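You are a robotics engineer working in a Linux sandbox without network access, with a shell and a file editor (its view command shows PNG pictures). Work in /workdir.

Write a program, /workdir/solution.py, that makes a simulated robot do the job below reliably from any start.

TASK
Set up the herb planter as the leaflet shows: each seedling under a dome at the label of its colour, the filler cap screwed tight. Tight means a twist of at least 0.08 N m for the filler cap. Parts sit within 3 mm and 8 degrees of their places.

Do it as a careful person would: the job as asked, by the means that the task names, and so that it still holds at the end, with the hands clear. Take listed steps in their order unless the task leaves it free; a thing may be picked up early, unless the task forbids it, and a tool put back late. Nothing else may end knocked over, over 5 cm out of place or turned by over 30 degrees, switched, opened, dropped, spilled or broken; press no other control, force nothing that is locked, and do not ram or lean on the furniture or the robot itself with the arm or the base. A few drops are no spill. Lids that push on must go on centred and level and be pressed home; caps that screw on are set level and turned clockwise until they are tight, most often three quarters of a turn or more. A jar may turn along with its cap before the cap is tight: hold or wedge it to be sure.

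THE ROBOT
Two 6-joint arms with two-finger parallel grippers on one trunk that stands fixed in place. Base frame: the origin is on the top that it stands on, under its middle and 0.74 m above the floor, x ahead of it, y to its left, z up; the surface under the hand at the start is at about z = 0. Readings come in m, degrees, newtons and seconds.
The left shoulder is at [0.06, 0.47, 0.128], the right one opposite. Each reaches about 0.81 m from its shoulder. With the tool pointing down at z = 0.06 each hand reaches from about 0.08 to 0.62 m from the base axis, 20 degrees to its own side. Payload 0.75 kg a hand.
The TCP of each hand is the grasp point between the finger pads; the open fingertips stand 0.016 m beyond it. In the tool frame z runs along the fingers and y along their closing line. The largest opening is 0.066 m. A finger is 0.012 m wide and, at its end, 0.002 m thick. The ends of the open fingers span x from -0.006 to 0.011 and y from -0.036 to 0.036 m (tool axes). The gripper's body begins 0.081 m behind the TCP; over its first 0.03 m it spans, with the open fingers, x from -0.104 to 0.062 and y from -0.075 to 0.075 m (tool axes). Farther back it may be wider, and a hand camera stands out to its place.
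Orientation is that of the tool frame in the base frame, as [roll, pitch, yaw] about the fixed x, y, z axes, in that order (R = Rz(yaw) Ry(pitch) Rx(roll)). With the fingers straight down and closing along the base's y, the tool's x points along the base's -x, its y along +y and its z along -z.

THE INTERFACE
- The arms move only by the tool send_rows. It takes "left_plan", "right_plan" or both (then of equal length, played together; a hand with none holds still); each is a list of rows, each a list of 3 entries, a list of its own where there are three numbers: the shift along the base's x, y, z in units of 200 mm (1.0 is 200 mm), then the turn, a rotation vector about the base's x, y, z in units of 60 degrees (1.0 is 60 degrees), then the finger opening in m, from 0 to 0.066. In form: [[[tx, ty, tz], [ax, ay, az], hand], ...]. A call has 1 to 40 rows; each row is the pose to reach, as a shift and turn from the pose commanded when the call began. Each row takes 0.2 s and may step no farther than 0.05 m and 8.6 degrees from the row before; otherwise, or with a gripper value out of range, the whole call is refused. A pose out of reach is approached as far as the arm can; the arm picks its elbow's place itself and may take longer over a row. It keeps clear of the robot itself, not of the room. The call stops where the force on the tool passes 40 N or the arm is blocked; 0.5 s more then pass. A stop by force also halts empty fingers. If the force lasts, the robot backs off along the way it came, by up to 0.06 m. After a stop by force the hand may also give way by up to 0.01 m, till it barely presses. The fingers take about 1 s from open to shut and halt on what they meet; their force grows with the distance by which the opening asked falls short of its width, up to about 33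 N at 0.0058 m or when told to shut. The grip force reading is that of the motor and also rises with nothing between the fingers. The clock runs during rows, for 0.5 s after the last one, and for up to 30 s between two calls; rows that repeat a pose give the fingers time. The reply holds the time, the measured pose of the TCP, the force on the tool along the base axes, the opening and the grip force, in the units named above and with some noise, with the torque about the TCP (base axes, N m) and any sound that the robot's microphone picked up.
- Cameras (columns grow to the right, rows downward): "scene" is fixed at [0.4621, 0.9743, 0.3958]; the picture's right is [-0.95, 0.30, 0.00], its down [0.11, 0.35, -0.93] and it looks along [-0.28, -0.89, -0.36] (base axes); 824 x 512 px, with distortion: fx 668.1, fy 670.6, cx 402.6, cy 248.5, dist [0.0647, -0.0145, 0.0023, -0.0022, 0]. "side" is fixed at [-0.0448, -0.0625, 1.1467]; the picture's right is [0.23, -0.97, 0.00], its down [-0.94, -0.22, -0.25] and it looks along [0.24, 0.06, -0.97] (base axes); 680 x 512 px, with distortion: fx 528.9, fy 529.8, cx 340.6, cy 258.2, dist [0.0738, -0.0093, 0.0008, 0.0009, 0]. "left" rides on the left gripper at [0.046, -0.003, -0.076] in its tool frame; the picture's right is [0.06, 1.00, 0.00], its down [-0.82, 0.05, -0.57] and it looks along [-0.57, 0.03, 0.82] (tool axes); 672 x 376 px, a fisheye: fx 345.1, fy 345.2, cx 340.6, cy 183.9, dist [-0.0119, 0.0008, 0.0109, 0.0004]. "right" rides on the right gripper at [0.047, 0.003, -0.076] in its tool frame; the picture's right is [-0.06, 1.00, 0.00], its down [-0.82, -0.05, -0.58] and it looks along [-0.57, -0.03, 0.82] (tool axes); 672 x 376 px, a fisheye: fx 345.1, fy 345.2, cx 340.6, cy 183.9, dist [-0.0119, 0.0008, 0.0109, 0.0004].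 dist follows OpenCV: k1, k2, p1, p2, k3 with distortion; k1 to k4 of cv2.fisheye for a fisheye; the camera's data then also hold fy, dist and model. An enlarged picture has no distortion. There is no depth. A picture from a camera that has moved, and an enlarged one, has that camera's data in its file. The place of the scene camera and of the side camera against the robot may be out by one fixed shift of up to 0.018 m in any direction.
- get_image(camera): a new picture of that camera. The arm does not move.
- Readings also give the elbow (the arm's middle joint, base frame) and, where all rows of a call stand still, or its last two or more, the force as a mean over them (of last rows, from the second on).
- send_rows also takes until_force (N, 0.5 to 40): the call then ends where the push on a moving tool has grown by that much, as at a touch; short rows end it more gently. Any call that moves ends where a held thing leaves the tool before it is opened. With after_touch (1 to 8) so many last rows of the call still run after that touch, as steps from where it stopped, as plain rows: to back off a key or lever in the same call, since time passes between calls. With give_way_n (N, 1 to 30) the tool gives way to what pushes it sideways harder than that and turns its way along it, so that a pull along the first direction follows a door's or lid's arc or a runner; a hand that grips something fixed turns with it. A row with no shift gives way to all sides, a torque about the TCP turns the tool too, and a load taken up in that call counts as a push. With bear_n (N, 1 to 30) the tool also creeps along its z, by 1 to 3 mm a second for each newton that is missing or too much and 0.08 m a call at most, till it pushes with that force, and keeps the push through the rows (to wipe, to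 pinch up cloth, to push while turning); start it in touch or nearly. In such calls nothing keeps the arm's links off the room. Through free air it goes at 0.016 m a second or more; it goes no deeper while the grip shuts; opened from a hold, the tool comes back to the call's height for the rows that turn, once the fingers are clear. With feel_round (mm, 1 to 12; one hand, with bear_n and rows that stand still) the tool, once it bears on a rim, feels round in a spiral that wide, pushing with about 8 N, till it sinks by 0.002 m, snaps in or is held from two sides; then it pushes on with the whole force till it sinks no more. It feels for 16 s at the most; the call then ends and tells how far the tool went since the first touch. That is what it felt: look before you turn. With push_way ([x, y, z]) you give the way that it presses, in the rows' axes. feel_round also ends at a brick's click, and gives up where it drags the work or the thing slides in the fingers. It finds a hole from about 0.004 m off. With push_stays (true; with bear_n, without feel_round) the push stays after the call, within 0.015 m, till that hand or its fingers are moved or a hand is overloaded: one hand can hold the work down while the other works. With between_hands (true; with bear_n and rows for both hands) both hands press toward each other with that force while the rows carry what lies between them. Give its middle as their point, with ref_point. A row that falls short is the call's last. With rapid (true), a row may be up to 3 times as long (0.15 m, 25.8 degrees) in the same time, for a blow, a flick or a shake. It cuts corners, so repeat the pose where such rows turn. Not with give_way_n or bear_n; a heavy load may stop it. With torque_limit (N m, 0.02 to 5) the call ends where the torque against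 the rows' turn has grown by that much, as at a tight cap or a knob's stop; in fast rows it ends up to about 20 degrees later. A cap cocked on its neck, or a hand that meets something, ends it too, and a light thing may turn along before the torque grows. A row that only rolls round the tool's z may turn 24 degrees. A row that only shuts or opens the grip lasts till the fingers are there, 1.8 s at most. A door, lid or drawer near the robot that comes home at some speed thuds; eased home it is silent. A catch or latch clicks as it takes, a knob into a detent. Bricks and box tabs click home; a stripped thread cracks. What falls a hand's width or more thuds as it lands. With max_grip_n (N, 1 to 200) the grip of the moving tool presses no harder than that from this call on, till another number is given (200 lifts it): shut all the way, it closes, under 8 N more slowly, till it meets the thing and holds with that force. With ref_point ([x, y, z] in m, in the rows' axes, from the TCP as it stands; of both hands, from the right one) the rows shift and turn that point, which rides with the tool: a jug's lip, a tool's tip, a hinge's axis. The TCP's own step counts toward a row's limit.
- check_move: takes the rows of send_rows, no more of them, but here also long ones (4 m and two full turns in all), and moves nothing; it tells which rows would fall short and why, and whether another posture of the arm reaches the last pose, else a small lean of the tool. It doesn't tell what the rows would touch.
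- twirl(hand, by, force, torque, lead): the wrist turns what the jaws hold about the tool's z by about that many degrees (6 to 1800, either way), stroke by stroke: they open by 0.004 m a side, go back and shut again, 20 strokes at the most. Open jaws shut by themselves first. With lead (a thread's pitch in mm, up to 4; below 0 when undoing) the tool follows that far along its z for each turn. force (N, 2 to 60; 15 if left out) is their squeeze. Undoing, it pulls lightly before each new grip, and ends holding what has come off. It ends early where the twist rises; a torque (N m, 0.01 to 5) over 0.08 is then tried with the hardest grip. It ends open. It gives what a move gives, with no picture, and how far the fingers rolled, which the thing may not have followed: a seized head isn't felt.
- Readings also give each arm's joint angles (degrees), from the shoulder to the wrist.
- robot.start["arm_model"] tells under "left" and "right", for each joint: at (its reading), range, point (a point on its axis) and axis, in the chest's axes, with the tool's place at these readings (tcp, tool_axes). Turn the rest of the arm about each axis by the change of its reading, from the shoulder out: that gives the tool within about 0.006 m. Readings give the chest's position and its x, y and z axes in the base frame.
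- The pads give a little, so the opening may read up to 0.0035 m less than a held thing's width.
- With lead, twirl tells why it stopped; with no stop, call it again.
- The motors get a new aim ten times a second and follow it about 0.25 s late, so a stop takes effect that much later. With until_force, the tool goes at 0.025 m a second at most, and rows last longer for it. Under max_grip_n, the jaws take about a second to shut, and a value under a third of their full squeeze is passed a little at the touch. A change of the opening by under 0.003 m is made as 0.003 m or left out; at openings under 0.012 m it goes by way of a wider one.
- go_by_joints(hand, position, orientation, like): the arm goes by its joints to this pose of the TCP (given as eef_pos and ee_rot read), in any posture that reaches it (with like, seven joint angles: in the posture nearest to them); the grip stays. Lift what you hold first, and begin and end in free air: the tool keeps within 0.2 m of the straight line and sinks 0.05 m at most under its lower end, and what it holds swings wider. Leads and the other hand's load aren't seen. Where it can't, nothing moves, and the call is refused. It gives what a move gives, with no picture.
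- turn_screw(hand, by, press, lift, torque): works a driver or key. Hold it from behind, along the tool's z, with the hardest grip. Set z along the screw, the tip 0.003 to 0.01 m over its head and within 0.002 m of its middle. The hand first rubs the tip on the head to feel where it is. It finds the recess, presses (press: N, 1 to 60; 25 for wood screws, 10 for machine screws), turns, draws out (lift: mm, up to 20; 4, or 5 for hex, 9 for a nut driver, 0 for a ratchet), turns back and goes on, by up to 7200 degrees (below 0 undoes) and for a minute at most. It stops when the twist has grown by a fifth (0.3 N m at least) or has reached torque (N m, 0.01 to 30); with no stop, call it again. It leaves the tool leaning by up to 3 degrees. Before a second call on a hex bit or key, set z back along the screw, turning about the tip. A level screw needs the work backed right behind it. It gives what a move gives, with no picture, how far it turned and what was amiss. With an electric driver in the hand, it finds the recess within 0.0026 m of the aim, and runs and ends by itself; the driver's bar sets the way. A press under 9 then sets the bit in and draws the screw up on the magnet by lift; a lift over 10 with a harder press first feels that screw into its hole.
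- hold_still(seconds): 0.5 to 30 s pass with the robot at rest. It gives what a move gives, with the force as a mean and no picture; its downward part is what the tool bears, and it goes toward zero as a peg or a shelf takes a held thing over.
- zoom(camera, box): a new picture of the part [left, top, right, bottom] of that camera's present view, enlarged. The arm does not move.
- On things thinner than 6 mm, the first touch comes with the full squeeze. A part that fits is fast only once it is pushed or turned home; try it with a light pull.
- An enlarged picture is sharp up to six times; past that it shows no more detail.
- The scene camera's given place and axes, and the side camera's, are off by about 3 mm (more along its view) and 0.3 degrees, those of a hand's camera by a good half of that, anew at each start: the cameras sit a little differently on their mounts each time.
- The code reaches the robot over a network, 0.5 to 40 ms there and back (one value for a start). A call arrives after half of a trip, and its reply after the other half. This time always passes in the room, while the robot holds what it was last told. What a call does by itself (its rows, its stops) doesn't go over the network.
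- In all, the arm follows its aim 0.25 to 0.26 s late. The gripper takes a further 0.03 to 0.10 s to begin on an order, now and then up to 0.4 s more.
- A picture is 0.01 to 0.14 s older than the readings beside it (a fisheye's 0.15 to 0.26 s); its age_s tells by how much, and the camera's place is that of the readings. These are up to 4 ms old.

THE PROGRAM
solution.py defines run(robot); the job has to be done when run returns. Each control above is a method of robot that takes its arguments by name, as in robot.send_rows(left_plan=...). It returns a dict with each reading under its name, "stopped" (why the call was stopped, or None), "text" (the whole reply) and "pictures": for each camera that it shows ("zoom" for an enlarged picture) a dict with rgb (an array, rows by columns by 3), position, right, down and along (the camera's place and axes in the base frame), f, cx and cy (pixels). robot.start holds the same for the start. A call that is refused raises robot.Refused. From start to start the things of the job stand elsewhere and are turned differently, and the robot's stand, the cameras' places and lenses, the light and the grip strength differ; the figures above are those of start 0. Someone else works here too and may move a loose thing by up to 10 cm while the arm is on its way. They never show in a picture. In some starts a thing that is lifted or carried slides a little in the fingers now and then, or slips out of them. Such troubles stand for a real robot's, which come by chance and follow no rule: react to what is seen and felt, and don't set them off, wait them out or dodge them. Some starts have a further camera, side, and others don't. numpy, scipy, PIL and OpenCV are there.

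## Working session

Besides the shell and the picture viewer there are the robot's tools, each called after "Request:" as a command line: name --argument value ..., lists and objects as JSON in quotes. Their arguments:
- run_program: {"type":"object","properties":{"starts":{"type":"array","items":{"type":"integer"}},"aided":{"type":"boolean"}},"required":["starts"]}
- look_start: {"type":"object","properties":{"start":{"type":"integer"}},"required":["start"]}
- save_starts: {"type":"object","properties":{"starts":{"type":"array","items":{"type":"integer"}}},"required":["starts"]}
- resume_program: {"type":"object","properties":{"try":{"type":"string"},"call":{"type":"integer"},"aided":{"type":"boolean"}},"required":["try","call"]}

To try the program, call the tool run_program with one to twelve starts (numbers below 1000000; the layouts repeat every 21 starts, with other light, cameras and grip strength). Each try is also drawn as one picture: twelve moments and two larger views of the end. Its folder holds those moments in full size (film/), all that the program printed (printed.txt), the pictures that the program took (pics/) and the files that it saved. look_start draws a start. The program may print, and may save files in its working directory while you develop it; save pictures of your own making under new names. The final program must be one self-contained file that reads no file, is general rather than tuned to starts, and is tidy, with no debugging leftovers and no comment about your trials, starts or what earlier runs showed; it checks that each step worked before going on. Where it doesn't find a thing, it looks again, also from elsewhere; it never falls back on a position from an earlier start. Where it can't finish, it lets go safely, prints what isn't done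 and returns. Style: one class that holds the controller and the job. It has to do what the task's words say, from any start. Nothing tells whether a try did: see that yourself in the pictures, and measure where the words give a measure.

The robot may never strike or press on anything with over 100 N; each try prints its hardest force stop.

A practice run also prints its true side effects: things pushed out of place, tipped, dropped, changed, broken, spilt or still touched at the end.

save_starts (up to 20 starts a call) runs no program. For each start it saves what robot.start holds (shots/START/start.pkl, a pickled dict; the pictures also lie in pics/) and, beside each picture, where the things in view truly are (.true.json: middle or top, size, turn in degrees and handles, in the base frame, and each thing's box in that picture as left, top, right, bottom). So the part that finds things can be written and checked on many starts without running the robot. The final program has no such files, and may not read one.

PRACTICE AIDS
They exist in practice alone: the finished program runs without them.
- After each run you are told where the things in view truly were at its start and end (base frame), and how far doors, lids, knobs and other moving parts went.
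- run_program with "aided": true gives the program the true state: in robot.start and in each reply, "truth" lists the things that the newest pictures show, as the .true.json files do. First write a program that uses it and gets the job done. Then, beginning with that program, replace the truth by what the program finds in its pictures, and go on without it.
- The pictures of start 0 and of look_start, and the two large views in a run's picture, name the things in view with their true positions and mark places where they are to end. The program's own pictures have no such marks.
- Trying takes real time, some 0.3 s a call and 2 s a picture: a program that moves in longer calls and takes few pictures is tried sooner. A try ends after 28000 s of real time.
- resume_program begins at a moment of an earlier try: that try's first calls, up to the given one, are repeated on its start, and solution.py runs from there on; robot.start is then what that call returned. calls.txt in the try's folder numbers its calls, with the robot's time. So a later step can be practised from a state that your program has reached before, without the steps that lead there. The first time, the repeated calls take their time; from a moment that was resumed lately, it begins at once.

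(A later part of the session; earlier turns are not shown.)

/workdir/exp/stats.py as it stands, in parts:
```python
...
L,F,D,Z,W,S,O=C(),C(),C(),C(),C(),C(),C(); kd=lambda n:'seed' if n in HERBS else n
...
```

Request:
run_program --starts '[177,178,179,180,181,182,183,184,185,186,187,188]'

```text
start 177: the program ran to its end; ended at 1292 s after 487 calls; force stops 0; side effects: none; picture: runs/042_start177/film.png
truly, at the start (base frame, m): planter tank middle [0.241, -0.072, 0.035], turned -101.0 degrees; level float middle [0.362, -0.439, 0.045], turned 142.0 degrees; planter deck middle [0.422, -0.158, 0.021], turned -91.0 degrees; planting cup middle [0.192, 0.223, 0.024], turned -145.0 degrees; basil seedling middle [0.475, 0.084, 0.04], turned -54.0 degrees; seedling dome middle [0.108, -0.305, 0.035], turned -176.0 degrees; planting cup middle [0.271, 0.401, 0.024], turned 74.0 degrees; shiso seedling middle [0.34, 0.3, 0.044], turned -62.0 degrees; seedling dome middle [0.292, -0.345, 0.035], turned -149.0 degrees; planting cup middle [0.081, 0.32, 0.024], turned -164.0 degrees; chive seedling middle [0.33, 0.225, 0.044], turned -27.0 degrees; seedling dome middle [0.245, -0.491, 0.035], turned -10.0 degrees; lamp post middle [0.459, -0.473, 0.084], turned -70.0 degrees; lamp hood middle [0.469, 0.283, 0.015], turned 90.0 degrees; filler cap middle [0.413, -0.367, 0.008], turned -116.0 degrees; seedling holder middle [0.33, 0.225, 0.012], turned -97.0 degrees
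truly, at the end (base frame, m): planter tank middle [0.242, -0.072, 0.035], turned -102.0 degrees; level float middle [0.255, -0.202, 0.053], turned 175.0 degrees; planter deck middle [0.242, -0.073, 0.085], turned -102.0 degrees; planting cup middle [0.23, -0.071, 0.066], turned 53.0 degrees; basil seedling middle [0.248, 0.013, 0.086], turned -7.0 degrees; seedling dome middle [0.212, -0.155, 0.116], turned 172.0 degrees; planting cup middle [0.248, 0.013, 0.066], turned 17.0 degrees; shiso seedling middle [0.231, -0.072, 0.086], turned 105.0 degrees; seedling dome middle [0.248, 0.014, 0.116], turned 94.0 degrees; planting cup middle [0.212, -0.155, 0.066], turned -56.0 degrees; chive seedling middle [0.213, -0.155, 0.086], turned 140.0 degrees; seedling dome middle [0.23, -0.07, 0.116], turned 53.0 degrees; lamp post middle [0.283, -0.082, 0.159], turned -102.0 degrees; lamp hood middle [0.252, -0.076, 0.228], turned -102.0 degrees; filler cap middle [0.308, 0.042, 0.086], turned -40.0 degrees; post holder middle [0.459, -0.473, 0.014], turned -70.0 degrees
the cup 3 is not where it was
The planter is set up.

start 178: the program ran to its end; ended at 1367 s after 528 calls; force stops 0; side effects: none; picture: runs/042_start178/film.png
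truly, at the start (base frame, m): planter tank middle [0.271, -0.09, 0.035], turned -91.0 degrees; level float middle [0.357, -0.327, 0.045], turned 176.0 degrees; planter deck middle [0.446, -0.114, 0.021], turned -94.0 degrees; planting cup middle [0.145, 0.073, 0.024], turned 155.0 degrees; basil seedling middle [0.36, 0.149, 0.044], turned -90.0 degrees; seedling dome middle [0.279, -0.304, 0.035], turned -94.0 degrees; planting cup middle [0.274, 0.156, 0.024], turned 2.0 degrees; shiso seedling middle [0.409, 0.377, 0.04], turned -85.0 degrees; seedling dome middle [0.132, -0.269, 0.035], turned -113.0 degrees; planting cup middle [0.075, 0.228, 0.024], turned -93.0 degrees; chive seedling middle [0.27, 0.26, 0.04], turned -151.0 degrees; seedling dome middle [0.249, -0.408, 0.035], turned 13.0 degrees; lamp post middle [0.48, -0.474, 0.084], turned -101.0 degrees; lamp hood middle [0.471, 0.218, 0.015], turned 91.0 degrees; filler cap middle [0.373, -0.395, 0.008], turned 16.0 degrees; seedling holder middle [0.36, 0.224, 0.012], turned -90.0 degrees
truly, at the end (base frame, m): planter tank middle [0.27, -0.09, 0.035], turned -91.0 degrees; level float middle [0.308, -0.214, 0.053], turned -171.0 degrees; planter deck middle [0.27, -0.09, 0.085], turned -91.0 degrees; planting cup middle [0.258, -0.174, 0.066], turned -103.0 degrees; basil seedling middle [0.26, -0.006, 0.086], turned -106.0 degrees; seedling dome middle [0.259, -0.004, 0.116], turned -65.0 degrees; planting cup middle [0.259, -0.005, 0.066], turned 5.0 degrees; shiso seedling middle [0.259, -0.09, 0.086], turned 63.0 degrees; seedling dome middle [0.258, -0.174, 0.116], turned -130.0 degrees; planting cup middle [0.258, -0.091, 0.066], turned 130.0 degrees; chive seedling middle [0.259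, -0.173, 0.086], turned 164.0 degrees; seedling dome middle [0.259, -0.091, 0.116], turned 57.0 degrees; lamp post middle [0.312, -0.091, 0.159], turned -91.0 degrees; lamp hood middle [0.281, -0.09, 0.228], turned -91.0 degrees; filler cap middle [0.313, 0.035, 0.086], turned 102.0 degrees; post holder middle [0.478, -0.474, 0.014], turned -101.0 degrees
the hood is not where it was
The planter is set up.

start 179: the program ran to its end; ended at 1274 s after 482 calls; force stops 0; side effects: none; picture: runs/042_start179/film.png
truly, at the start (base frame, m): planter tank middle [0.286, 0.014, 0.035], turned -90.0 degrees; level float middle [0.075, -0.279, 0.045], turned 97.0 degrees; planter deck middle [0.445, -0.017, 0.021], turned -95.0 degrees; planting cup middle [0.166, 0.128, 0.024], turned -27.0 degrees; basil seedling middle [0.294, 0.235, 0.04], turned 9.0 degrees; seedling dome middle [0.108, -0.202, 0.035], turned 68.0 degrees; planting cup middle [0.199, 0.278, 0.024], turned 40.0 degrees; shiso seedling middle [0.372, 0.502, 0.04], turned -58.0 degrees; seedling dome middle [0.26, -0.214, 0.035], turned 88.0 degrees; planting cup middle [0.213, 0.484, 0.024], turned -156.0 degrees; chive seedling middle [0.378, 0.315, 0.044], turned -22.0 degrees; seedling dome middle [0.279, -0.422, 0.035], turned 175.0 degrees; lamp post middle [0.486, -0.341, 0.084], turned -90.0 degrees; lamp hood middle [0.488, 0.372, 0.015], turned -93.0 degrees; filler cap middle [0.285, -0.298, 0.008], turned 148.0 degrees; seedling holder middle [0.378, 0.315, 0.012], turned -92.0 degrees
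truly, at the end (base frame, m): planter tank middle [0.286, 0.013, 0.035], turned -90.0 degrees; level float middle [0.326, -0.11, 0.053], turned 68.0 degrees; planter deck middle [0.286, 0.013, 0.085], turned -90.0 degrees; planting cup middle [0.275, -0.073, 0.066], turned -162.0 degrees; basil seedling middle [0.275, 0.097, 0.086], turned -6.0 degrees; seedling dome middle [0.275, 0.098, 0.116], turned -111.0 degrees; planting cup middle [0.274, 0.097, 0.066], turned 41.0 degrees; shiso seedling middle [0.274, 0.011, 0.086], turned -118.0 degrees; seedling dome middle [0.275, 0.012, 0.116], turned -61.0 degrees; planting cup middle [0.275, 0.012, 0.066], turned -156.0 degrees; chive seedling middle [0.275, -0.074, 0.086], turned 99.0 degrees; seedling dome middle [0.274, -0.073, 0.116], turned -140.0 degrees; lamp post middle [0.328, 0.013, 0.159], turned 90.0 degrees; lamp hood middle [0.297, 0.014, 0.228], turned -90.0 degrees; filler cap middle [0.327, 0.139, 0.086], turned 43.0 degrees; seedling holder middle [0.378, 0.315, 0.012], turned -92.0 degrees
The planter is set up.

start 180: the program ran to its end; ended at 1286 s after 494 calls; force stops 0; side effects: none; picture: runs/042_start180/film.png
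truly, at the start (base frame, m): planter tank middle [0.232, -0.067, 0.035], turned 93.0 degrees; level float middle [0.328, -0.253, 0.045], turned 31.0 degrees; planter deck middle [0.402, -0.055, 0.021], turned 90.0 degrees; planting cup middle [0.054, 0.187, 0.024], turned 149.0 degrees; basil seedling middle [0.376, 0.176, 0.044], turned -90.0 degrees; seedling dome middle [0.219, -0.286, 0.035], turned -27.0 degrees; planting cup middle [0.075, 0.087, 0.024], turned 28.0 degrees; shiso seedling middle [0.169, 0.361, 0.04], turned -115.0 degrees; seedling dome middle [0.317, -0.331, 0.035], turned -155.0 degrees; planting cup middle [0.153, 0.219, 0.024], turned 69.0 degrees; chive seedling middle [0.376, 0.251, 0.044], turned -20.0 degrees; seedling dome middle [0.236, -0.434, 0.035], turned 168.0 degrees; lamp post middle [0.38, -0.491, 0.084], turned -106.0 degrees; lamp hood middle [0.633, 0.259, 0.015], turned -96.0 degrees; filler cap middle [0.449, -0.391, 0.008], turned 89.0 degrees; seedling holder middle [0.376, 0.251, 0.012], turned -90.0 degrees
truly, at the end (base frame, m): planter tank middle [0.232, -0.067, 0.035], turned 93.0 degrees; level float middle [0.187, 0.055, 0.053], turned -146.0 degrees; planter deck middle [0.233, -0.067, 0.085], turned 93.0 degrees; planting cup middle [0.249, -0.152, 0.066], turned -73.0 degrees; basil seedling middle [0.249, -0.154, 0.086], turned 108.0 degrees; seedling dome middle [0.249, -0.152, 0.116], turned -9.0 degrees; planting cup middle [0.241, 0.018, 0.066], turned -28.0 degrees; shiso seedling middle [0.244, -0.067, 0.086], turned 66.0 degrees; seedling dome middle [0.24, 0.019, 0.116], turned 43.0 degrees; planting cup middle [0.245, -0.067, 0.066], turned -64.0 degrees; chive seedling middle [0.241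, 0.017, 0.086], turned -48.0 degrees; seedling dome middle [0.245, -0.067, 0.116], turned -145.0 degrees; lamp post middle [0.191, -0.069, 0.159], turned -87.0 degrees; lamp hood middle [0.222, -0.068, 0.228], turned 93.0 degrees; filler cap middle [0.198, -0.195, 0.086], turned -13.0 degrees; post holder middle [0.38, -0.491, 0.014], turned -106.0 degrees
the cup 3 is not where it was
The planter is set up.

start 181: the program ran to its end; ended at 1446 s after 548 calls; force stops 0; side effects: none; picture: runs/042_start181/film.png
truly, at the start (base frame, m): planter tank middle [0.277, -0.091, 0.035], turned -93.0 degrees; level float middle [0.296, -0.46, 0.045], turned -129.0 degrees; planter deck middle [0.442, -0.09, 0.021], turned -91.0 degrees; planting cup middle [0.1, 0.27, 0.024], turned 133.0 degrees; basil seedling middle [0.161, 0.079, 0.04], turned -26.0 degrees; seedling dome middle [0.169, -0.337, 0.035], turned -101.0 degrees; planting cup middle [0.262, 0.186, 0.024], turned -74.0 degrees; shiso seedling middle [0.125, 0.168, 0.04], turned 165.0 degrees; seedling dome middle [0.267, -0.344, 0.035], turned 122.0 degrees; planting cup middle [0.391, 0.414, 0.024], turned 94.0 degrees; chive seedling middle [0.381, 0.217, 0.044], turned -16.0 degrees; seedling dome middle [0.195, -0.578, 0.035], turned 143.0 degrees; lamp post middle [0.415, -0.447, 0.084], turned -63.0 degrees; lamp hood middle [0.57, 0.249, 0.015], turned -2.0 degrees; filler cap middle [0.453, -0.359, 0.008], turned -141.0 degrees; seedling holder middle [0.381, 0.217, 0.012], turned -86.0 degrees
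truly, at the end (base frame, m): planter tank middle [0.277, -0.09, 0.035], turned -93.0 degrees; level float middle [0.31, -0.216, 0.053], turned -58.0 degrees; planter deck middle [0.277, -0.09, 0.085], turned -93.0 degrees; planting cup middle [0.261, -0.174, 0.066], turned -156.0 degrees; basil seedling middle [0.271, -0.005, 0.086], turned -15.0 degrees; seedling dome middle [0.267, -0.09, 0.116], turned -105.0 degrees; planting cup middle [0.266, -0.09, 0.066], turned 101.0 degrees; shiso seedling middle [0.268, -0.091, 0.086], turned 12.0 degrees; seedling dome middle [0.271, -0.004, 0.116], turned -61.0 degrees; planting cup middle [0.27, -0.004, 0.066], turned 44.0 degrees; chive seedling middle [0.261, -0.173, 0.086], turned -5.0 degrees; seedling dome middle [0.261, -0.173, 0.116], turned -131.0 degrees; lamp post middle [0.319, -0.092, 0.159], turned -93.0 degrees; lamp hood middle [0.288, -0.09, 0.228], turned -93.0 degrees; filler cap middle [0.325, 0.034, 0.086], turned -87.0 degrees; post holder middle [0.415, -0.447, 0.014], turned -63.0 degrees
the cap is not where it was
The planter is set up.

start 182: the program ran to its end; ended at 1337 s after 512 calls; force stops 0; side effects: none; picture: runs/042_start182/film.png
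truly, at the start (base frame, m): planter tank middle [0.27, -0.086, 0.035], turned -90.0 degrees; level float middle [0.078, -0.311, 0.045], turned -124.0 degrees; planter deck middle [0.429, -0.093, 0.021], turned -87.0 degrees; planting cup middle [0.145, 0.079, 0.024], turned -175.0 degrees; basil seedling middle [0.317, 0.117, 0.04], turned 145.0 degrees; seedling dome middle [0.055, -0.157, 0.035], turned 145.0 degrees; planting cup middle [0.138, 0.197, 0.024], turned 130.0 degrees; shiso seedling middle [0.342, 0.334, 0.044], turned -49.0 degrees; seedling dome middle [0.273, -0.301, 0.035], turned 76.0 degrees; planting cup middle [0.194, 0.371, 0.024], turned 146.0 degrees; chive seedling middle [0.246, 0.216, 0.04], turned 173.0 degrees; seedling dome middle [0.283, -0.475, 0.035], turned 15.0 degrees; lamp post middle [0.456, -0.442, 0.084], turned -103.0 degrees; lamp hood middle [0.544, 0.302, 0.015], turned 36.0 degrees; filler cap middle [0.351, -0.286, 0.008], turned -41.0 degrees; seedling holder middle [0.35, 0.259, 0.012], turned -84.0 degrees
truly, at the end (base frame, m): planter tank middle [0.27, -0.086, 0.035], turned -90.0 degrees; level float middle [0.31, -0.209, 0.053], turned -168.0 degrees; planter deck middle [0.27, -0.085, 0.085], turned -90.0 degrees; planting cup middle [0.258, -0.17, 0.066], turned 20.0 degrees; basil seedling middle [0.259, -0.002, 0.086], turned 130.0 degrees; seedling dome middle [0.258, -0.085, 0.116], turned 116.0 degrees; planting cup middle [0.258, -0.085, 0.066], turned -20.0 degrees; shiso seedling middle [0.257, -0.086, 0.086], turned 71.0 degrees; seedling dome middle [0.259, 0.0, 0.116], turned -118.0 degrees; planting cup middle [0.259, 0.0, 0.066], turned 177.0 degrees; chive seedling middle [0.258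, -0.172, 0.086], turned -37.0 degrees; seedling dome middle [0.258, -0.17, 0.116], turned 151.0 degrees; lamp post middle [0.312, -0.086, 0.159], turned 90.0 degrees; lamp hood middle [0.281, -0.086, 0.228], turned -90.0 degrees; filler cap middle [0.311, 0.041, 0.086], turned -11.0 degrees; post holder middle [0.456, -0.442, 0.014], turned -103.0 degrees
the dome 3 is not where it was
The planter is set up.

start 183: the program ran to its end; ended at 1224 s after 475 calls; force stops 0; side effects: none; picture: runs/042_start183/film.png
truly, at the start (base frame, m): planter tank middle [0.265, 0.044, 0.035], turned 94.0 degrees; level float middle [0.207, -0.4, 0.045], turned 167.0 degrees; planter deck middle [0.449, -0.016, 0.021], turned -96.0 degrees; planting cup middle [0.267, 0.405, 0.024], turned -52.0 degrees; basil seedling middle [0.357, 0.272, 0.044], turned -90.0 degrees; seedling dome middle [0.151, -0.198, 0.035], turned -109.0 degrees; planting cup middle [0.375, 0.537, 0.024], turned 121.0 degrees; shiso seedling middle [0.358, 0.422, 0.044], turned -55.0 degrees; seedling dome middle [0.257, -0.31, 0.035], turned -80.0 degrees; planting cup middle [0.081, 0.301, 0.024], turned -155.0 degrees; chive seedling middle [0.262, 0.321, 0.04], turned 174.0 degrees; seedling dome middle [0.453, -0.366, 0.035], turned 1.0 degrees; lamp post middle [0.498, -0.253, 0.084], turned -89.0 degrees; lamp hood middle [0.463, 0.323, 0.015], turned -101.0 degrees; filler cap middle [0.326, -0.158, 0.008], turned 177.0 degrees; seedling holder middle [0.358, 0.347, 0.012], turned -90.0 degrees
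truly, at the end (base frame, m): planter tank middle [0.265, 0.044, 0.035], turned 94.0 degrees; level float middle [0.219, 0.165, 0.053], turned 65.0 degrees; planter deck middle [0.266, 0.044, 0.085], turned 94.0 degrees; planting cup middle [0.278, 0.045, 0.066], turned -80.0 degrees; basil seedling middle [0.284, -0.041, 0.086], turned 94.0 degrees; seedling dome middle [0.272, 0.13, 0.116], turned 29.0 degrees; planting cup middle [0.283, -0.04, 0.066], turned -115.0 degrees; shiso seedling middle [0.278, 0.044, 0.086], turned -113.0 degrees; seedling dome middle [0.278, 0.045, 0.116], turned 162.0 degrees; planting cup middle [0.273, 0.129, 0.066], turned -122.0 degrees; chive seedling middle [0.273, 0.129, 0.086], turned 163.0 degrees; seedling dome middle [0.284, -0.04, 0.116], turned 50.0 degrees; lamp post middle [0.224, 0.042, 0.159], turned -86.0 degrees; lamp hood middle [0.255, 0.044, 0.228], turned 94.0 degrees; filler cap middle [0.233, -0.084, 0.086], turned -15.0 degrees; seedling holder middle [0.358, 0.347, 0.012], turned -90.0 degrees
the hood is not where it was
The planter is set up.

start 184: the program ran to its end; ended at 1257 s after 499 calls; force stops 0; side effects: none; picture: runs/042_start184/film.png
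truly, at the start (base frame, m): planter tank middle [0.226, -0.092, 0.035], turned -99.0 degrees; level float middle [0.38, -0.319, 0.045], turned -91.0 degrees; planter deck middle [0.404, -0.066, 0.021], turned -91.0 degrees; planting cup middle [0.077, 0.139, 0.024], turned -36.0 degrees; basil seedling middle [0.363, 0.161, 0.044], turned -92.0 degrees; seedling dome middle [0.219, -0.303, 0.035], turned -90.0 degrees; planting cup middle [0.271, 0.159, 0.024], turned -7.0 degrees; shiso seedling middle [0.184, 0.286, 0.04], turned -133.0 degrees; seedling dome middle [0.299, -0.395, 0.035], turned -91.0 degrees; planting cup middle [0.208, 0.388, 0.024], turned -83.0 degrees; chive seedling middle [0.365, 0.236, 0.044], turned -22.0 degrees; seedling dome middle [0.217, -0.438, 0.035], turned 70.0 degrees; lamp post middle [0.416, -0.468, 0.084], turned -102.0 degrees; lamp hood middle [0.515, 0.259, 0.015], turned -90.0 degrees; filler cap middle [0.435, -0.343, 0.008], turned -133.0 degrees; seedling holder middle [0.365, 0.236, 0.012], turned -92.0 degrees
truly, at the end (base frame, m): planter tank middle [0.227, -0.094, 0.035], turned -99.0 degrees; level float middle [0.246, -0.223, 0.053], turned -71.0 degrees; planter deck middle [0.227, -0.095, 0.085], turned -99.0 degrees; planting cup middle [0.215, -0.092, 0.066], turned 179.0 degrees; basil seedling middle [0.229, -0.009, 0.086], turned -116.0 degrees; seedling dome middle [0.229, -0.009, 0.116], turned -70.0 degrees; planting cup middle [0.201, -0.177, 0.066], turned -71.0 degrees; shiso seedling middle [0.215, -0.094, 0.086], turned 52.0 degrees; seedling dome middle [0.201, -0.176, 0.116], turned -41.0 degrees; planting cup middle [0.229, -0.009, 0.066], turned -122.0 degrees; chive seedling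 middle [0.202, -0.177, 0.086], turned 28.0 degrees; seedling dome middle [0.216, -0.091, 0.116], turned 120.0 degrees; lamp post middle [0.268, -0.101, 0.159], turned -99.0 degrees; lamp hood middle [0.237, -0.096, 0.228], turned -99.0 degrees; filler cap middle [0.287, 0.023, 0.086], turned -128.0 degrees; post holder middle [0.416, -0.468, 0.014], turned -102.0 degrees
The planter is set up.

start 185: the program ran to its end; ended at 1186 s after 451 calls; force stops 0; side effects: none; picture: runs/042_start185/film.png
truly, at the start (base frame, m): planter tank middle [0.22, 0.012, 0.035], turned -104.0 degrees; level float middle [0.439, -0.32, 0.045], turned 82.0 degrees; planter deck middle [0.414, -0.058, 0.021], turned 95.0 degrees; planting cup middle [0.246, 0.225, 0.024], turned -74.0 degrees; basil seedling middle [0.36, 0.249, 0.044], turned -90.0 degrees; seedling dome middle [0.283, -0.231, 0.035], turned -91.0 degrees; planting cup middle [0.153, 0.23, 0.024], turned 154.0 degrees; shiso seedling middle [0.301, 0.476, 0.04], turned 12.0 degrees; seedling dome middle [0.215, -0.309, 0.035], turned -174.0 degrees; planting cup middle [0.209, 0.406, 0.024], turned 3.0 degrees; chive seedling middle [0.279, 0.319, 0.04], turned 136.0 degrees; seedling dome middle [0.282, -0.48, 0.035], turned 112.0 degrees; lamp post middle [0.376, -0.42, 0.084], turned -91.0 degrees; lamp hood middle [0.459, 0.379, 0.015], turned 89.0 degrees; filler cap middle [0.368, -0.266, 0.008], turned -57.0 degrees; seedling holder middle [0.36, 0.324, 0.012], turned -90.0 degrees
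truly, at the end (base frame, m): planter tank middle [0.22, 0.012, 0.035], turned -104.0 degrees; level float middle [0.226, -0.118, 0.053], turned 128.0 degrees; planter deck middle [0.22, 0.011, 0.085], turned -105.0 degrees; planting cup middle [0.208, 0.013, 0.066], turned -74.0 degrees; basil seedling middle [0.23, 0.095, 0.086], turned -120.0 degrees; seedling dome middle [0.209, 0.013, 0.116], turned 74.0 degrees; planting cup middle [0.186, -0.067, 0.066], turned -58.0 degrees; shiso seedling middle [0.209, 0.013, 0.086], turned -63.0 degrees; seedling dome middle [0.23, 0.097, 0.116], turned 51.0 degrees; planting cup middle [0.23, 0.096, 0.066], turned -42.0 degrees; chive seedling middle [0.187, -0.068, 0.086], turned -44.0 degrees; seedling dome middle [0.187, -0.067, 0.116], turned -173.0 degrees; lamp post middle [0.261, 0.0, 0.159], turned -105.0 degrees; lamp hood middle [0.23, 0.008, 0.227], turned -105.0 degrees; filler cap middle [0.291, 0.122, 0.086], turned -39.0 degrees; post holder middle [0.376, -0.42, 0.014], turned -91.0 degrees
The planter is set up.

start 186: the program ran to its end; ended at 1204 s after 460 calls; force stops 0; side effects: none; picture: runs/042_start186/film.png
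truly, at the start (base frame, m): planter tank middle [0.23, -0.057, 0.035], turned 87.0 degrees; level float middle [0.366, -0.37, 0.045], turned 85.0 degrees; planter deck middle [0.429, -0.061, 0.021], turned -93.0 degrees; planting cup middle [0.07, 0.181, 0.024], turned 74.0 degrees; basil seedling middle [0.361, 0.17, 0.044], turned -90.0 degrees; seedling dome middle [0.067, -0.264, 0.035], turned -23.0 degrees; planting cup middle [0.205, 0.15, 0.024], turned -89.0 degrees; shiso seedling middle [0.27, 0.307, 0.04], turned -101.0 degrees; seedling dome middle [0.237, -0.428, 0.035], turned -16.0 degrees; planting cup middle [0.346, 0.423, 0.024], turned -145.0 degrees; chive seedling middle [0.361, 0.245, 0.044], turned -20.0 degrees; seedling dome middle [0.199, -0.601, 0.035], turned 67.0 degrees; lamp post middle [0.385, -0.469, 0.084], turned -67.0 degrees; lamp hood middle [0.459, 0.265, 0.015], turned -90.0 degrees; filler cap middle [0.18, -0.253, 0.008], turned -22.0 degrees; seedling holder middle [0.361, 0.245, 0.012], turned -90.0 degrees
truly, at the end (base frame, m): planter tank middle [0.23, -0.057, 0.035], turned 87.0 degrees; level float middle [0.199, 0.069, 0.053], turned -84.0 degrees; planter deck middle [0.231, -0.057, 0.085], turned 87.0 degrees; planting cup middle [0.248, 0.028, 0.066], turned 101.0 degrees; basil seedling middle [0.239, -0.144, 0.086], turned 12.0 degrees; seedling dome middle [0.247, 0.028, 0.116], turned 108.0 degrees; planting cup middle [0.243, -0.058, 0.066], turned 117.0 degrees; shiso seedling middle [0.244, -0.059, 0.086], turned 15.0 degrees; seedling dome middle [0.243, -0.058, 0.116], turned 39.0 degrees; planting cup middle [0.238, -0.143, 0.066], turned -58.0 degrees; chive seedling middle [0.248, 0.026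, 0.086], turned -53.0 degrees; seedling dome middle [0.238, -0.143, 0.116], turned 153.0 degrees; lamp post middle [0.189, -0.054, 0.159], turned 87.0 degrees; lamp hood middle [0.22, -0.056, 0.227], turned 87.0 degrees; filler cap middle [0.182, -0.18, 0.086], turned 169.0 degrees; post holder middle [0.385, -0.469, 0.014], turned -67.0 degrees
The planter is set up.

start 187: the program ran to its end; ended at 1249 s after 475 calls; force stops 0; side effects: none; picture: runs/042_start187/film.png
truly, at the start (base frame, m): planter tank middle [0.231, -0.072, 0.035], turned -86.0 degrees; level float middle [0.275, -0.259, 0.045], turned -52.0 degrees; planter deck middle [0.423, -0.078, 0.021], turned -85.0 degrees; planting cup middle [0.169, 0.157, 0.024], turned 124.0 degrees; basil seedling middle [0.264, 0.141, 0.04], turned -91.0 degrees; seedling dome middle [0.079, -0.265, 0.035], turned 8.0 degrees; planting cup middle [0.308, 0.383, 0.024], turned 107.0 degrees; shiso seedling middle [0.36, 0.299, 0.044], turned -55.0 degrees; seedling dome middle [0.251, -0.33, 0.035], turned 10.0 degrees; planting cup middle [0.23, 0.254, 0.024], turned -137.0 degrees; chive seedling middle [0.36, 0.224, 0.044], turned -20.0 degrees; seedling dome middle [0.282, -0.438, 0.035], turned -135.0 degrees; lamp post middle [0.481, -0.451, 0.084], turned -123.0 degrees; lamp hood middle [0.523, 0.287, 0.015], turned -132.0 degrees; filler cap middle [0.48, -0.279, 0.008], turned 76.0 degrees; seedling holder middle [0.36, 0.224, 0.012], turned -90.0 degrees
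truly, at the end (base frame, m): planter tank middle [0.231, -0.072, 0.035], turned -86.0 degrees; level float middle [0.28, -0.192, 0.053], turned -48.0 degrees; planter deck middle [0.231, -0.072, 0.085], turned -86.0 degrees; planting cup middle [0.219, -0.072, 0.066], turned -23.0 degrees; basil seedling middle [0.213, 0.011, 0.086], turned -101.0 degrees; seedling dome middle [0.22, -0.071, 0.116], turned -18.0 degrees; planting cup middle [0.214, 0.011, 0.066], turned 51.0 degrees; shiso seedling middle [0.219, -0.073, 0.086], turned 54.0 degrees; seedling dome middle [0.214, 0.011, 0.116], turned -91.0 degrees; planting cup middle [0.224, -0.158, 0.066], turned 28.0 degrees; chive seedling middle [0.225, -0.158, 0.086], turned 144.0 degrees; seedling dome middle [0.224, -0.157, 0.116], turned -87.0 degrees; lamp post middle [0.273, -0.069, 0.159], turned -86.0 degrees; lamp hood middle [0.242, -0.071, 0.228], turned -86.0 degrees; filler cap middle [0.263, 0.057, 0.086], turned 124.0 degrees; post holder middle [0.481, -0.451, 0.014], turned -123.0 degrees
The planter is set up.

start 188: the program ran to its end; ended at 1364 s after 524 calls; force stops 0; side effects: none; picture: runs/042_start188/film.png
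truly, at the start (base frame, m): planter tank middle [0.28, 0.009, 0.035], turned -90.0 degrees; level float middle [0.2, -0.372, 0.045], turned 33.0 degrees; planter deck middle [0.442, 0.016, 0.021], turned -84.0 degrees; planting cup middle [0.118, 0.221, 0.024], turned 16.0 degrees; basil seedling middle [0.325, 0.262, 0.044], turned -88.0 degrees; seedling dome middle [0.352, -0.216, 0.035], turned 135.0 degrees; planting cup middle [0.285, 0.507, 0.024], turned -116.0 degrees; shiso seedling middle [0.074, 0.323, 0.04], turned 156.0 degrees; seedling dome middle [0.152, -0.267, 0.035], turned -124.0 degrees; planting cup middle [0.222, 0.327, 0.024], turned 23.0 degrees; chive seedling middle [0.322, 0.337, 0.044], turned -18.0 degrees; seedling dome middle [0.312, -0.43, 0.035], turned -117.0 degrees; lamp post middle [0.351, -0.324, 0.084], turned -73.0 degrees; lamp hood middle [0.451, 0.396, 0.015], turned -77.0 degrees; filler cap middle [0.504, -0.184, 0.008], turned -87.0 degrees; post holder middle [0.351, -0.324, 0.014], turned -73.0 degrees
truly, at the end (base frame, m): planter tank middle [0.28, 0.009, 0.035], turned -90.0 degrees; level float middle [0.319, -0.116, 0.053], turned 63.0 degrees; planter deck middle [0.28, 0.008, 0.085], turned -90.0 degrees; planting cup middle [0.268, 0.008, 0.066], turned 61.0 degrees; basil seedling middle [0.268, 0.094, 0.086], turned -105.0 degrees; seedling dome middle [0.268, 0.094, 0.116], turned 1.0 degrees; planting cup middle [0.268, -0.077, 0.066], turned -43.0 degrees; shiso seedling middle [0.269, 0.007, 0.086], turned -78.0 degrees; seedling dome middle [0.269, 0.009, 0.116], turned 26.0 degrees; planting cup middle [0.268, 0.094, 0.066], turned 8.0 degrees; chive seedling middle [0.269, -0.078, 0.086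], turned 105.0 degrees; seedling dome middle [0.268, -0.078, 0.116], turned -73.0 degrees; lamp post middle [0.322, 0.009, 0.159], turned 90.0 degrees; lamp hood middle [0.29, 0.009, 0.228], turned -90.0 degrees; filler cap middle [0.32, 0.134, 0.086], turned 138.0 degrees; seedling holder middle [0.322, 0.337, 0.012], turned -88.0 degrees
the left arm was stopped: stopped in row 8 (left hand): the held thing left the tool; the commanded pose is now the measured one
The planter is set up.
```

```bash
cd /workdir && ls runs/042_start177 && ls runs/042_start177/film | head -20 && grep -n -i "torque" runs/042_start177/calls.txt | cut -c1-260 | tail -8; cat exp/ev.py | head -40
```

```text
calls.txt
film
film.png
pics
printed.txt
solution.py
00_0s.png
01_46s.png
02_99s.png
03_131s.png
04_208s.png
05_292s.png
06_417s.png
07_583s.png
08_817s.png
09_964s.png
10_1142s.png
11_1292s.png
import sys,re,glob
run=sys.argv[1]; ks=sys.argv[2:] or [f.split('start')[1] for f in sorted(glob.glob(f'/workdir/runs/{run}_start*'))]
for k in ks:
    out=[]; last=None; rep=0; after=False
    for l in open(f'/workdir/runs/{run}_start{k}/dev.txt'):
        w=l.split()
        if len(w)<4: continue
        if w[3]=='MISSING': after=True
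        t=re.sub(r'\[ +','[',' '.join(w[3:])); t=re.sub(r'(-?\d+)\.\d\d(?=[ \]])',r'\1',t)
        if w[3] in('TROUBLE','SABOTAGE','FAILED','WIGGLE') or w[3]=='DROPPED' and w[4]!='to' or w[3]=='FOUND' and after or w[3]=='MISSING' and len(w[4])>2:
            if t=='TROUBLE sabotage': continue
            t=t.replace('TROUBLE ','!').replace('the ','').replace(' is not where it was',' lost').replace('arm was stopped: stopped in row','row').replace('; commanded pose is now measured one','').replace('(readings are from after stop)','')
            if w[3]=='FAILED': m=re.search(r"'centre': (\[.*?\]).*'tilt': (\d+)",l); t=' '.join(w[3:5])+(' %s %s'%m.groups() if m else '')
            if w[3]=='FOUND': t=re.sub(r' yaw.*','',t)
            if t==last: rep+=1; continue
            if rep: out[-1]+=' x%d'%(rep+1)
            last,rep=t,0; out.append(w[0]+' '+t[:90])
    print('==',k,' | '.join(out)[:int(__import__('os').environ.get('W',1100))])
```

View /workdir/runs/042_start188/film.png

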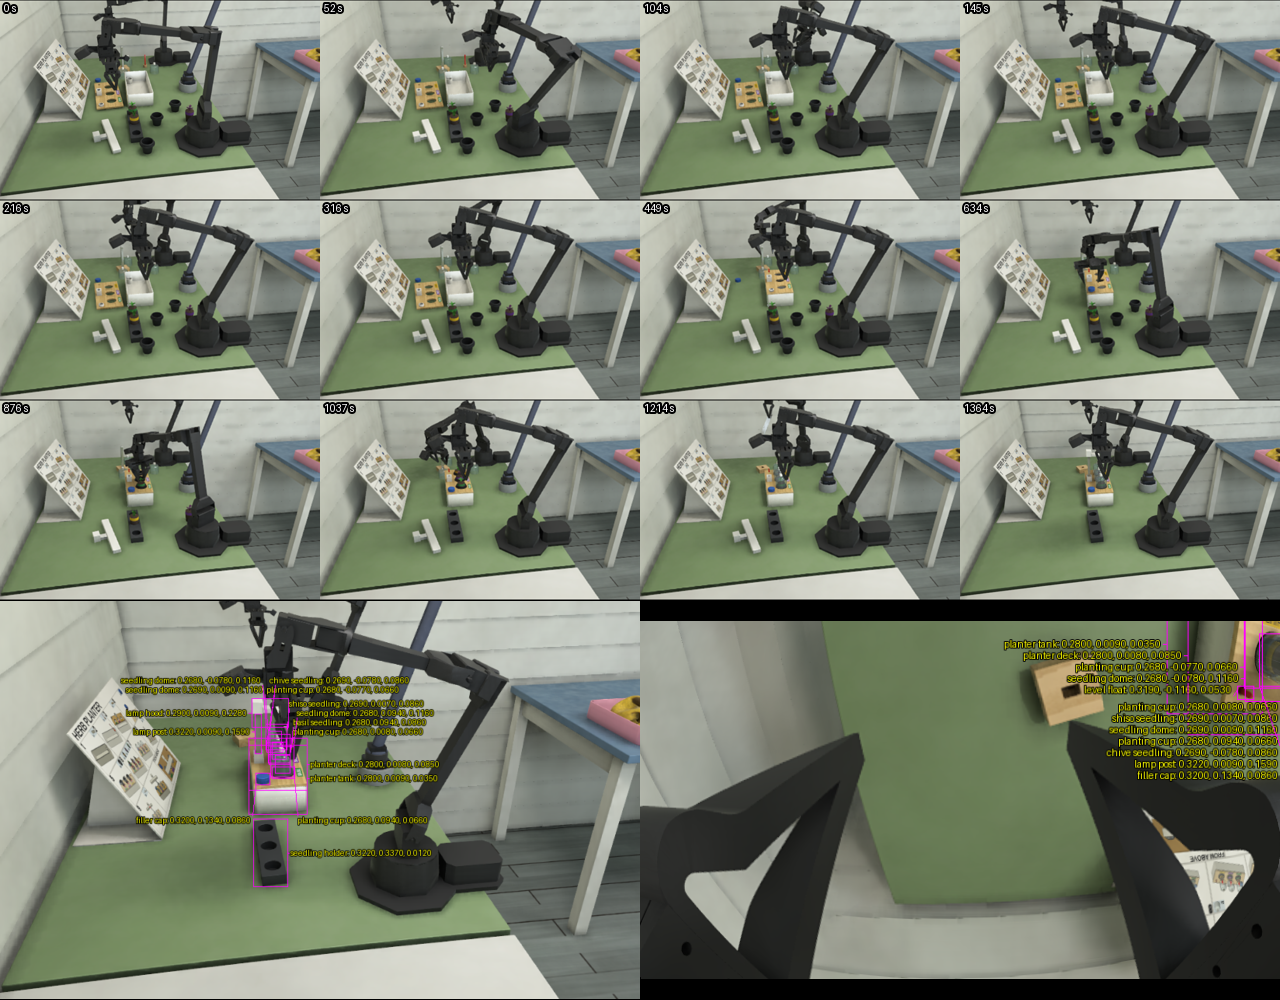

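```bash
cd /workdir && sed -n 150,175p runs/042_start177/calls.txt | cut -c1-200; cat runs/042_start177/printed.txt | cut -c1-300
```

```text
150 430.4 s send_rows
151 432.6 s send_rows
152 433.9 s send_rows
153 434.0 s get_image
154 443.4 s send_rows
155 451.9 s send_rows
156 453.1 s send_rows
157 453.1 s get_image
158 455.4 s send_rows
159 457.2 s send_rows
160 457.2 s get_image
161 459.7 s send_rows
162 461.1 s send_rows
163 462.4 s send_rows
164 464.8 s send_rows
165 469.8 s send_rows
166 471.1 s send_rows
167 477.3 s send_rows
168 478.6 s send_rows
169 485.2 s send_rows
170 486.5 s send_rows
171 494.3 s send_rows
172 495.6 s send_rows
173 501.5 s send_rows
174 502.5 s send_rows
175 503.9 s send_rows
the cup 3 is not where it was
The planter is set up.
```

```bash
cd /workdir && cat > exp/chk042.py <<'EOF'
import numpy as np
# end truth in mm: tank, yaw, float, deck, cups x3, basil, shiso, chive, domes x3, post, hood, cap
D={
177:"242 -72 -102 255 -202 242 -73 230 -71 248 13 212 -155 248 13 231 -72 213 -155 212 -155 248 14 230 -70 283 -82 252 -76 308 42",
178:"270 -90 -91 308 -214 270 -90 258 -174 259 -5 258 -91 260 -6 259 -90 259 -173 259 -4 258 -174 259 -91 312 -91 281 -90 313 35",
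179:"286 13 -90 326 -110 286 13 275 -73 274 97 275 12 275 97 274 11 275 -74 275 98 275 12 274 -73 328 13 297 14 327 139",
180:"232 -67 93 187 55 233 -67 249 -152 241 18 245 -67 249 -154 244 -67 241 17 249 -152 240 19 245 -67 191 -69 222 -68 198 -195",
181:"277 -90 -93 310 -216 277 -90 261 -174 266 -90 270 -4 271 -5 268 -91 261 -173 267 -90 271 -4 261 -173 319 -92 288 -90 325 34",
182:"270 -86 -90 310 -209 270 -85 258 -170 258 -85 259 0 259 -2 257 -86 258 -172 258 -85 259 0 258 -170 312 -86 281 -86 311 41",
183:"265 44 94 219 165 266 44 278 45 283 -40 273 129 284 -41 278 44 273 129 272 130 278 45 284 -40 224 42 255 44 233 -84",
184:"227 -94 -99 246 -223 227 -95 215 -92 201 -177 229 -9 229 -9 215 -94 202 -177 229 -9 201 -176 216 -91 268 -101 237 -96 287 23",
185:"220 12 -104.5 226 -118 220 11 208 13 186 -67 230 96 230 95 209 13 187 -68 209 13 230 97 187 -67 261 0 230 8 291 122",
186:"230 -57 87 199 69 231 -57 248 28 243 -58 238 -143 239 -144 244 -59 248 26 247 28 243 -58 238 -143 189 -54 220 -56 182 -180",
187:"231 -72 -86 280 -192 231 -72 219 -72 214 11 224 -158 213 11 219 -73 225 -158 220 -71 214 11 224 -157 273 -69 242 -71 263 57",
188:"280 9 -90 319 -116 280 8 268 8 268 -77 268 94 268 94 269 7 269 -78 268 94 269 9 268 -78 322 9 290 9 320 134"}
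H=np.array([(-85,-12),(0,-12),(85,-12)])
for k,s in D.items():
    v=np.array(s.split(),float); t,a=v[:2],np.radians(v[2]); R=np.array([[np.cos(a),-np.sin(a)],[np.sin(a),np.cos(a)]])
    P=v[3:].reshape(-1,2); fl,deck=(P[:2]-t)@R; L=(P[2:]-P[1])@R
    near=lambda A,B:max(np.linalg.norm(B-p,axis=1).min() for p in A)
    print(k,'float %.1f deck %.1f cups %.1f herbs(in order) %.1f domes %.1f post %.1f hood %.1f cap %.1f'%(np.linalg.norm(fl-(124,39)),np.linalg.norm(deck),near(L[:3],H),np.linalg.norm(L[3:6]-H,axis=1).max(),near(L[6:9],H),np.linalg.norm(L[9]-(0,44)),np.linalg.norm(L[10]-(0,14.5)),np.linalg.norm(L[11]-(-126,41))))
EOF
python3 exp/chk042.py; cat exp/stats.py | head -30; python3 exp/stats.py 041 | cut -c1-220 | head -30
```

```text
177 float 0.9 deck 1.0 cups 1.5 herbs(in order) 1.7 domes 1.5 post 2.0 hood 4.2 cap 0.4
178 float 1.3 deck 0.0 cups 1.7 herbs(in order) 3.1 domes 1.7 post 2.0 hood 3.5 cap 0.3
179 float 1.4 deck 0.0 cups 1.4 herbs(in order) 2.2 domes 1.4 post 2.0 hood 3.6 cap 0.0
180 float 0.5 deck 1.0 cups 0.9 herbs(in order) 2.8 domes 0.9 post 2.0 hood 3.5 cap 0.7
181 float 0.6 deck 0.0 cups 1.2 herbs(in order) 3.4 domes 2.1 post 2.0 hood 3.6 cap 0.6
182 float 1.4 deck 1.0 cups 1.0 herbs(in order) 2.2 domes 1.0 post 2.2 hood 3.6 cap 0.0
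183 float 1.6 deck 1.0 cups 1.1 herbs(in order) 1.1 domes 0.4 post 2.2 hood 3.6 cap 1.0
184 float 0.4 deck 1.0 cups 1.1 herbs(in order) 0.9 domes 2.3 post 2.6 hood 4.5 cap 0.2
185 float 0.7 deck 1.0 cups 1.7 herbs(in order) 1.3 domes 1.3 post 1.6 hood 4.1 cap 0.8
186 float 1.5 deck 1.0 cups 0.9 herbs(in order) 1.7 domes 0.9 post 2.1 hood 3.5 cap 1.6
187 float 1.7 deck 0.0 cups 1.3 herbs(in order) 1.0 domes 2.1 post 1.9 hood 3.5 cap 0.5
188 float 1.0 deck 1.0 cups 1.0 herbs(in order) 1.4 domes 1.4 post 2.2 hood 4.6 cap 1.0
# stats.py RUN : seats, lags, wiggles, doubts, misses of the vision
exec(open('/workdir/exp/rp.py').read())
import re,collections
C=lambda:collections.defaultdict(list)
L,F,D,Z,W,S,O=C(),C(),C(),C(),C(),C(),C(); kd=lambda n:'seed' if n in HERBS else n
num=lambda s:np.array([float(x) for x in re.findall(r'-?\d+\.\d+',s)])
for f in sorted(glob.glob(f'/workdir/runs/{sys.argv[1]}_start*/dev.txt')):
    k=f.split('start')[1].split('/')[0]
    for l in open(f):
        if m:=re.search(r'lower (\w+)(?: \d)? (\S+) (\S+)',l):
            h,r=float(m[2])*1e3,float(m[3])*1e3; (F if h<-2 else L)[kd(m[1])].append(r if h<-2 else r-h)
        if m:=re.search(r'doubt .*?(\w+)(?: \d)? (\d+\.\d+)$',l): D[kd(m[1])].append(float(m[2]))
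        if m:=re.search(r'WIGGLE (\w+)',l): W[kd(m[1])].append(k+':'+l[:4].strip())
        if m:=re.search(r'OVER (\w+)',l): O[kd(m[1])].append(1)
        if m:=re.search(r'DONE (\w+)(?: \d)? \[(.*?)\] \[(.*?)\]',l):
            d=np.r_[num(m[2])*MM,num(m[3])*DEG]; c=SHAPES[m[1]]['corners']
            Z[kd(m[1])].append([np.hypot(*d[:2])/MM,(apply(step(d),c)-c)[:,2].max()/MM,np.linalg.norm(d[3:5])/DEG])
        if m:=re.search(r'    (\w+)(?: \d)? +(True|False) sh (\S+) len +(\d+) shown (\S+)',l): S[kd(m[1])].append((m[2]=='True',float(m[3])))
for k in F:
    z=np.array(Z[k] or [[0,0,0]])
    print(k.ljust(5),len(O[k]),'lag',np.percentile(L[k] or [0],[50,90,100]).round(1),'end',np.percentile(F[k],[0,50,100]).round(1),'doubt',len(D[k]),np.percentile(D[k] or [0],[50,100]).round(2),'side %.1f'%z[:,0].max(),'proud',np.sort(z[:,1])[-3:].round(1),'tilt %.1f'%z[:,2].max(),'wig',*W[k])
print(' '.join('%s %d%%/%.2f'%(k,100*np.mean([a for a,b in v]),np.median([b for a,b in v])) for k,v in S.items()))
float 12 lag [0.4 1.1 2.1] end [-0.7  0.   2.1] doubt 25 [0.36 0.62] side 0.9 proud [0.1 0.1 0.1] tilt 0.7 wig 172:75 172:76
deck  12 lag [0.  0.8 2.4] end [-0.3  0.1  4.9] doubt 37 [0.7  0.97] side 0.7 proud [0.3 0.6 2.1] tilt 1.4 wig 167:136 168:132
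cap   17 lag [0.5 1.2 4.9] end [-0.9  0.3  1.5] doubt 24 [0.33 0.42] side 0.3 proud [-3.7 -3.7 -3.3] tilt 0.7 wig 170:169 173:148
cup   37 lag [0.  1.4 2.5] end [-1.8  0.2  0.7] doubt 72 [0.31 0.35] side 1.1 proud [0.4 0.4 0.4] tilt 0.4 wig
seed  38 lag [0.2 1.5 3.2] end [-0.9  0.3  2.9] doubt 86 [0.42 1.46] side 1.4 proud [0.3 0.4 0.4] tilt 1.0 wig 168:358 168:359 175:368 175:369
dome  36 lag [-0.1  1.4  4.2] end [-3.9 -0.2  0.7] doubt 73 [0.38 0.52] side 1.6 proud [0.3 0.4 0.4] tilt 0.6 wig 170:376 174:413
post  12 lag [-0.   2.4  3.7] end [-0.4  0.7  1.2] doubt 37 [0.52 3.94] side 0.7 proud [0.2 0.2 0.2] tilt 0.7 wig
hood  15 lag [-0.5  0.6  1. ] end [0.1 1.2 1.8] doubt 37 [0.59 0.9 ] side 1.0 proud [0.8 0.8 0.9] tilt 1.9 wig 169:506 169:507
deck 97%/0.96 tank 98%/1.00 hood 95%/0.95 tray 99%/0.99 seed 99%/0.78 cup 93%/0.91 stand 99%/0.98 float 100%/0.96 dome 95%/0.91 cap 99%/0.96 post 99%/0.93 sleeve 100%/0.77
```

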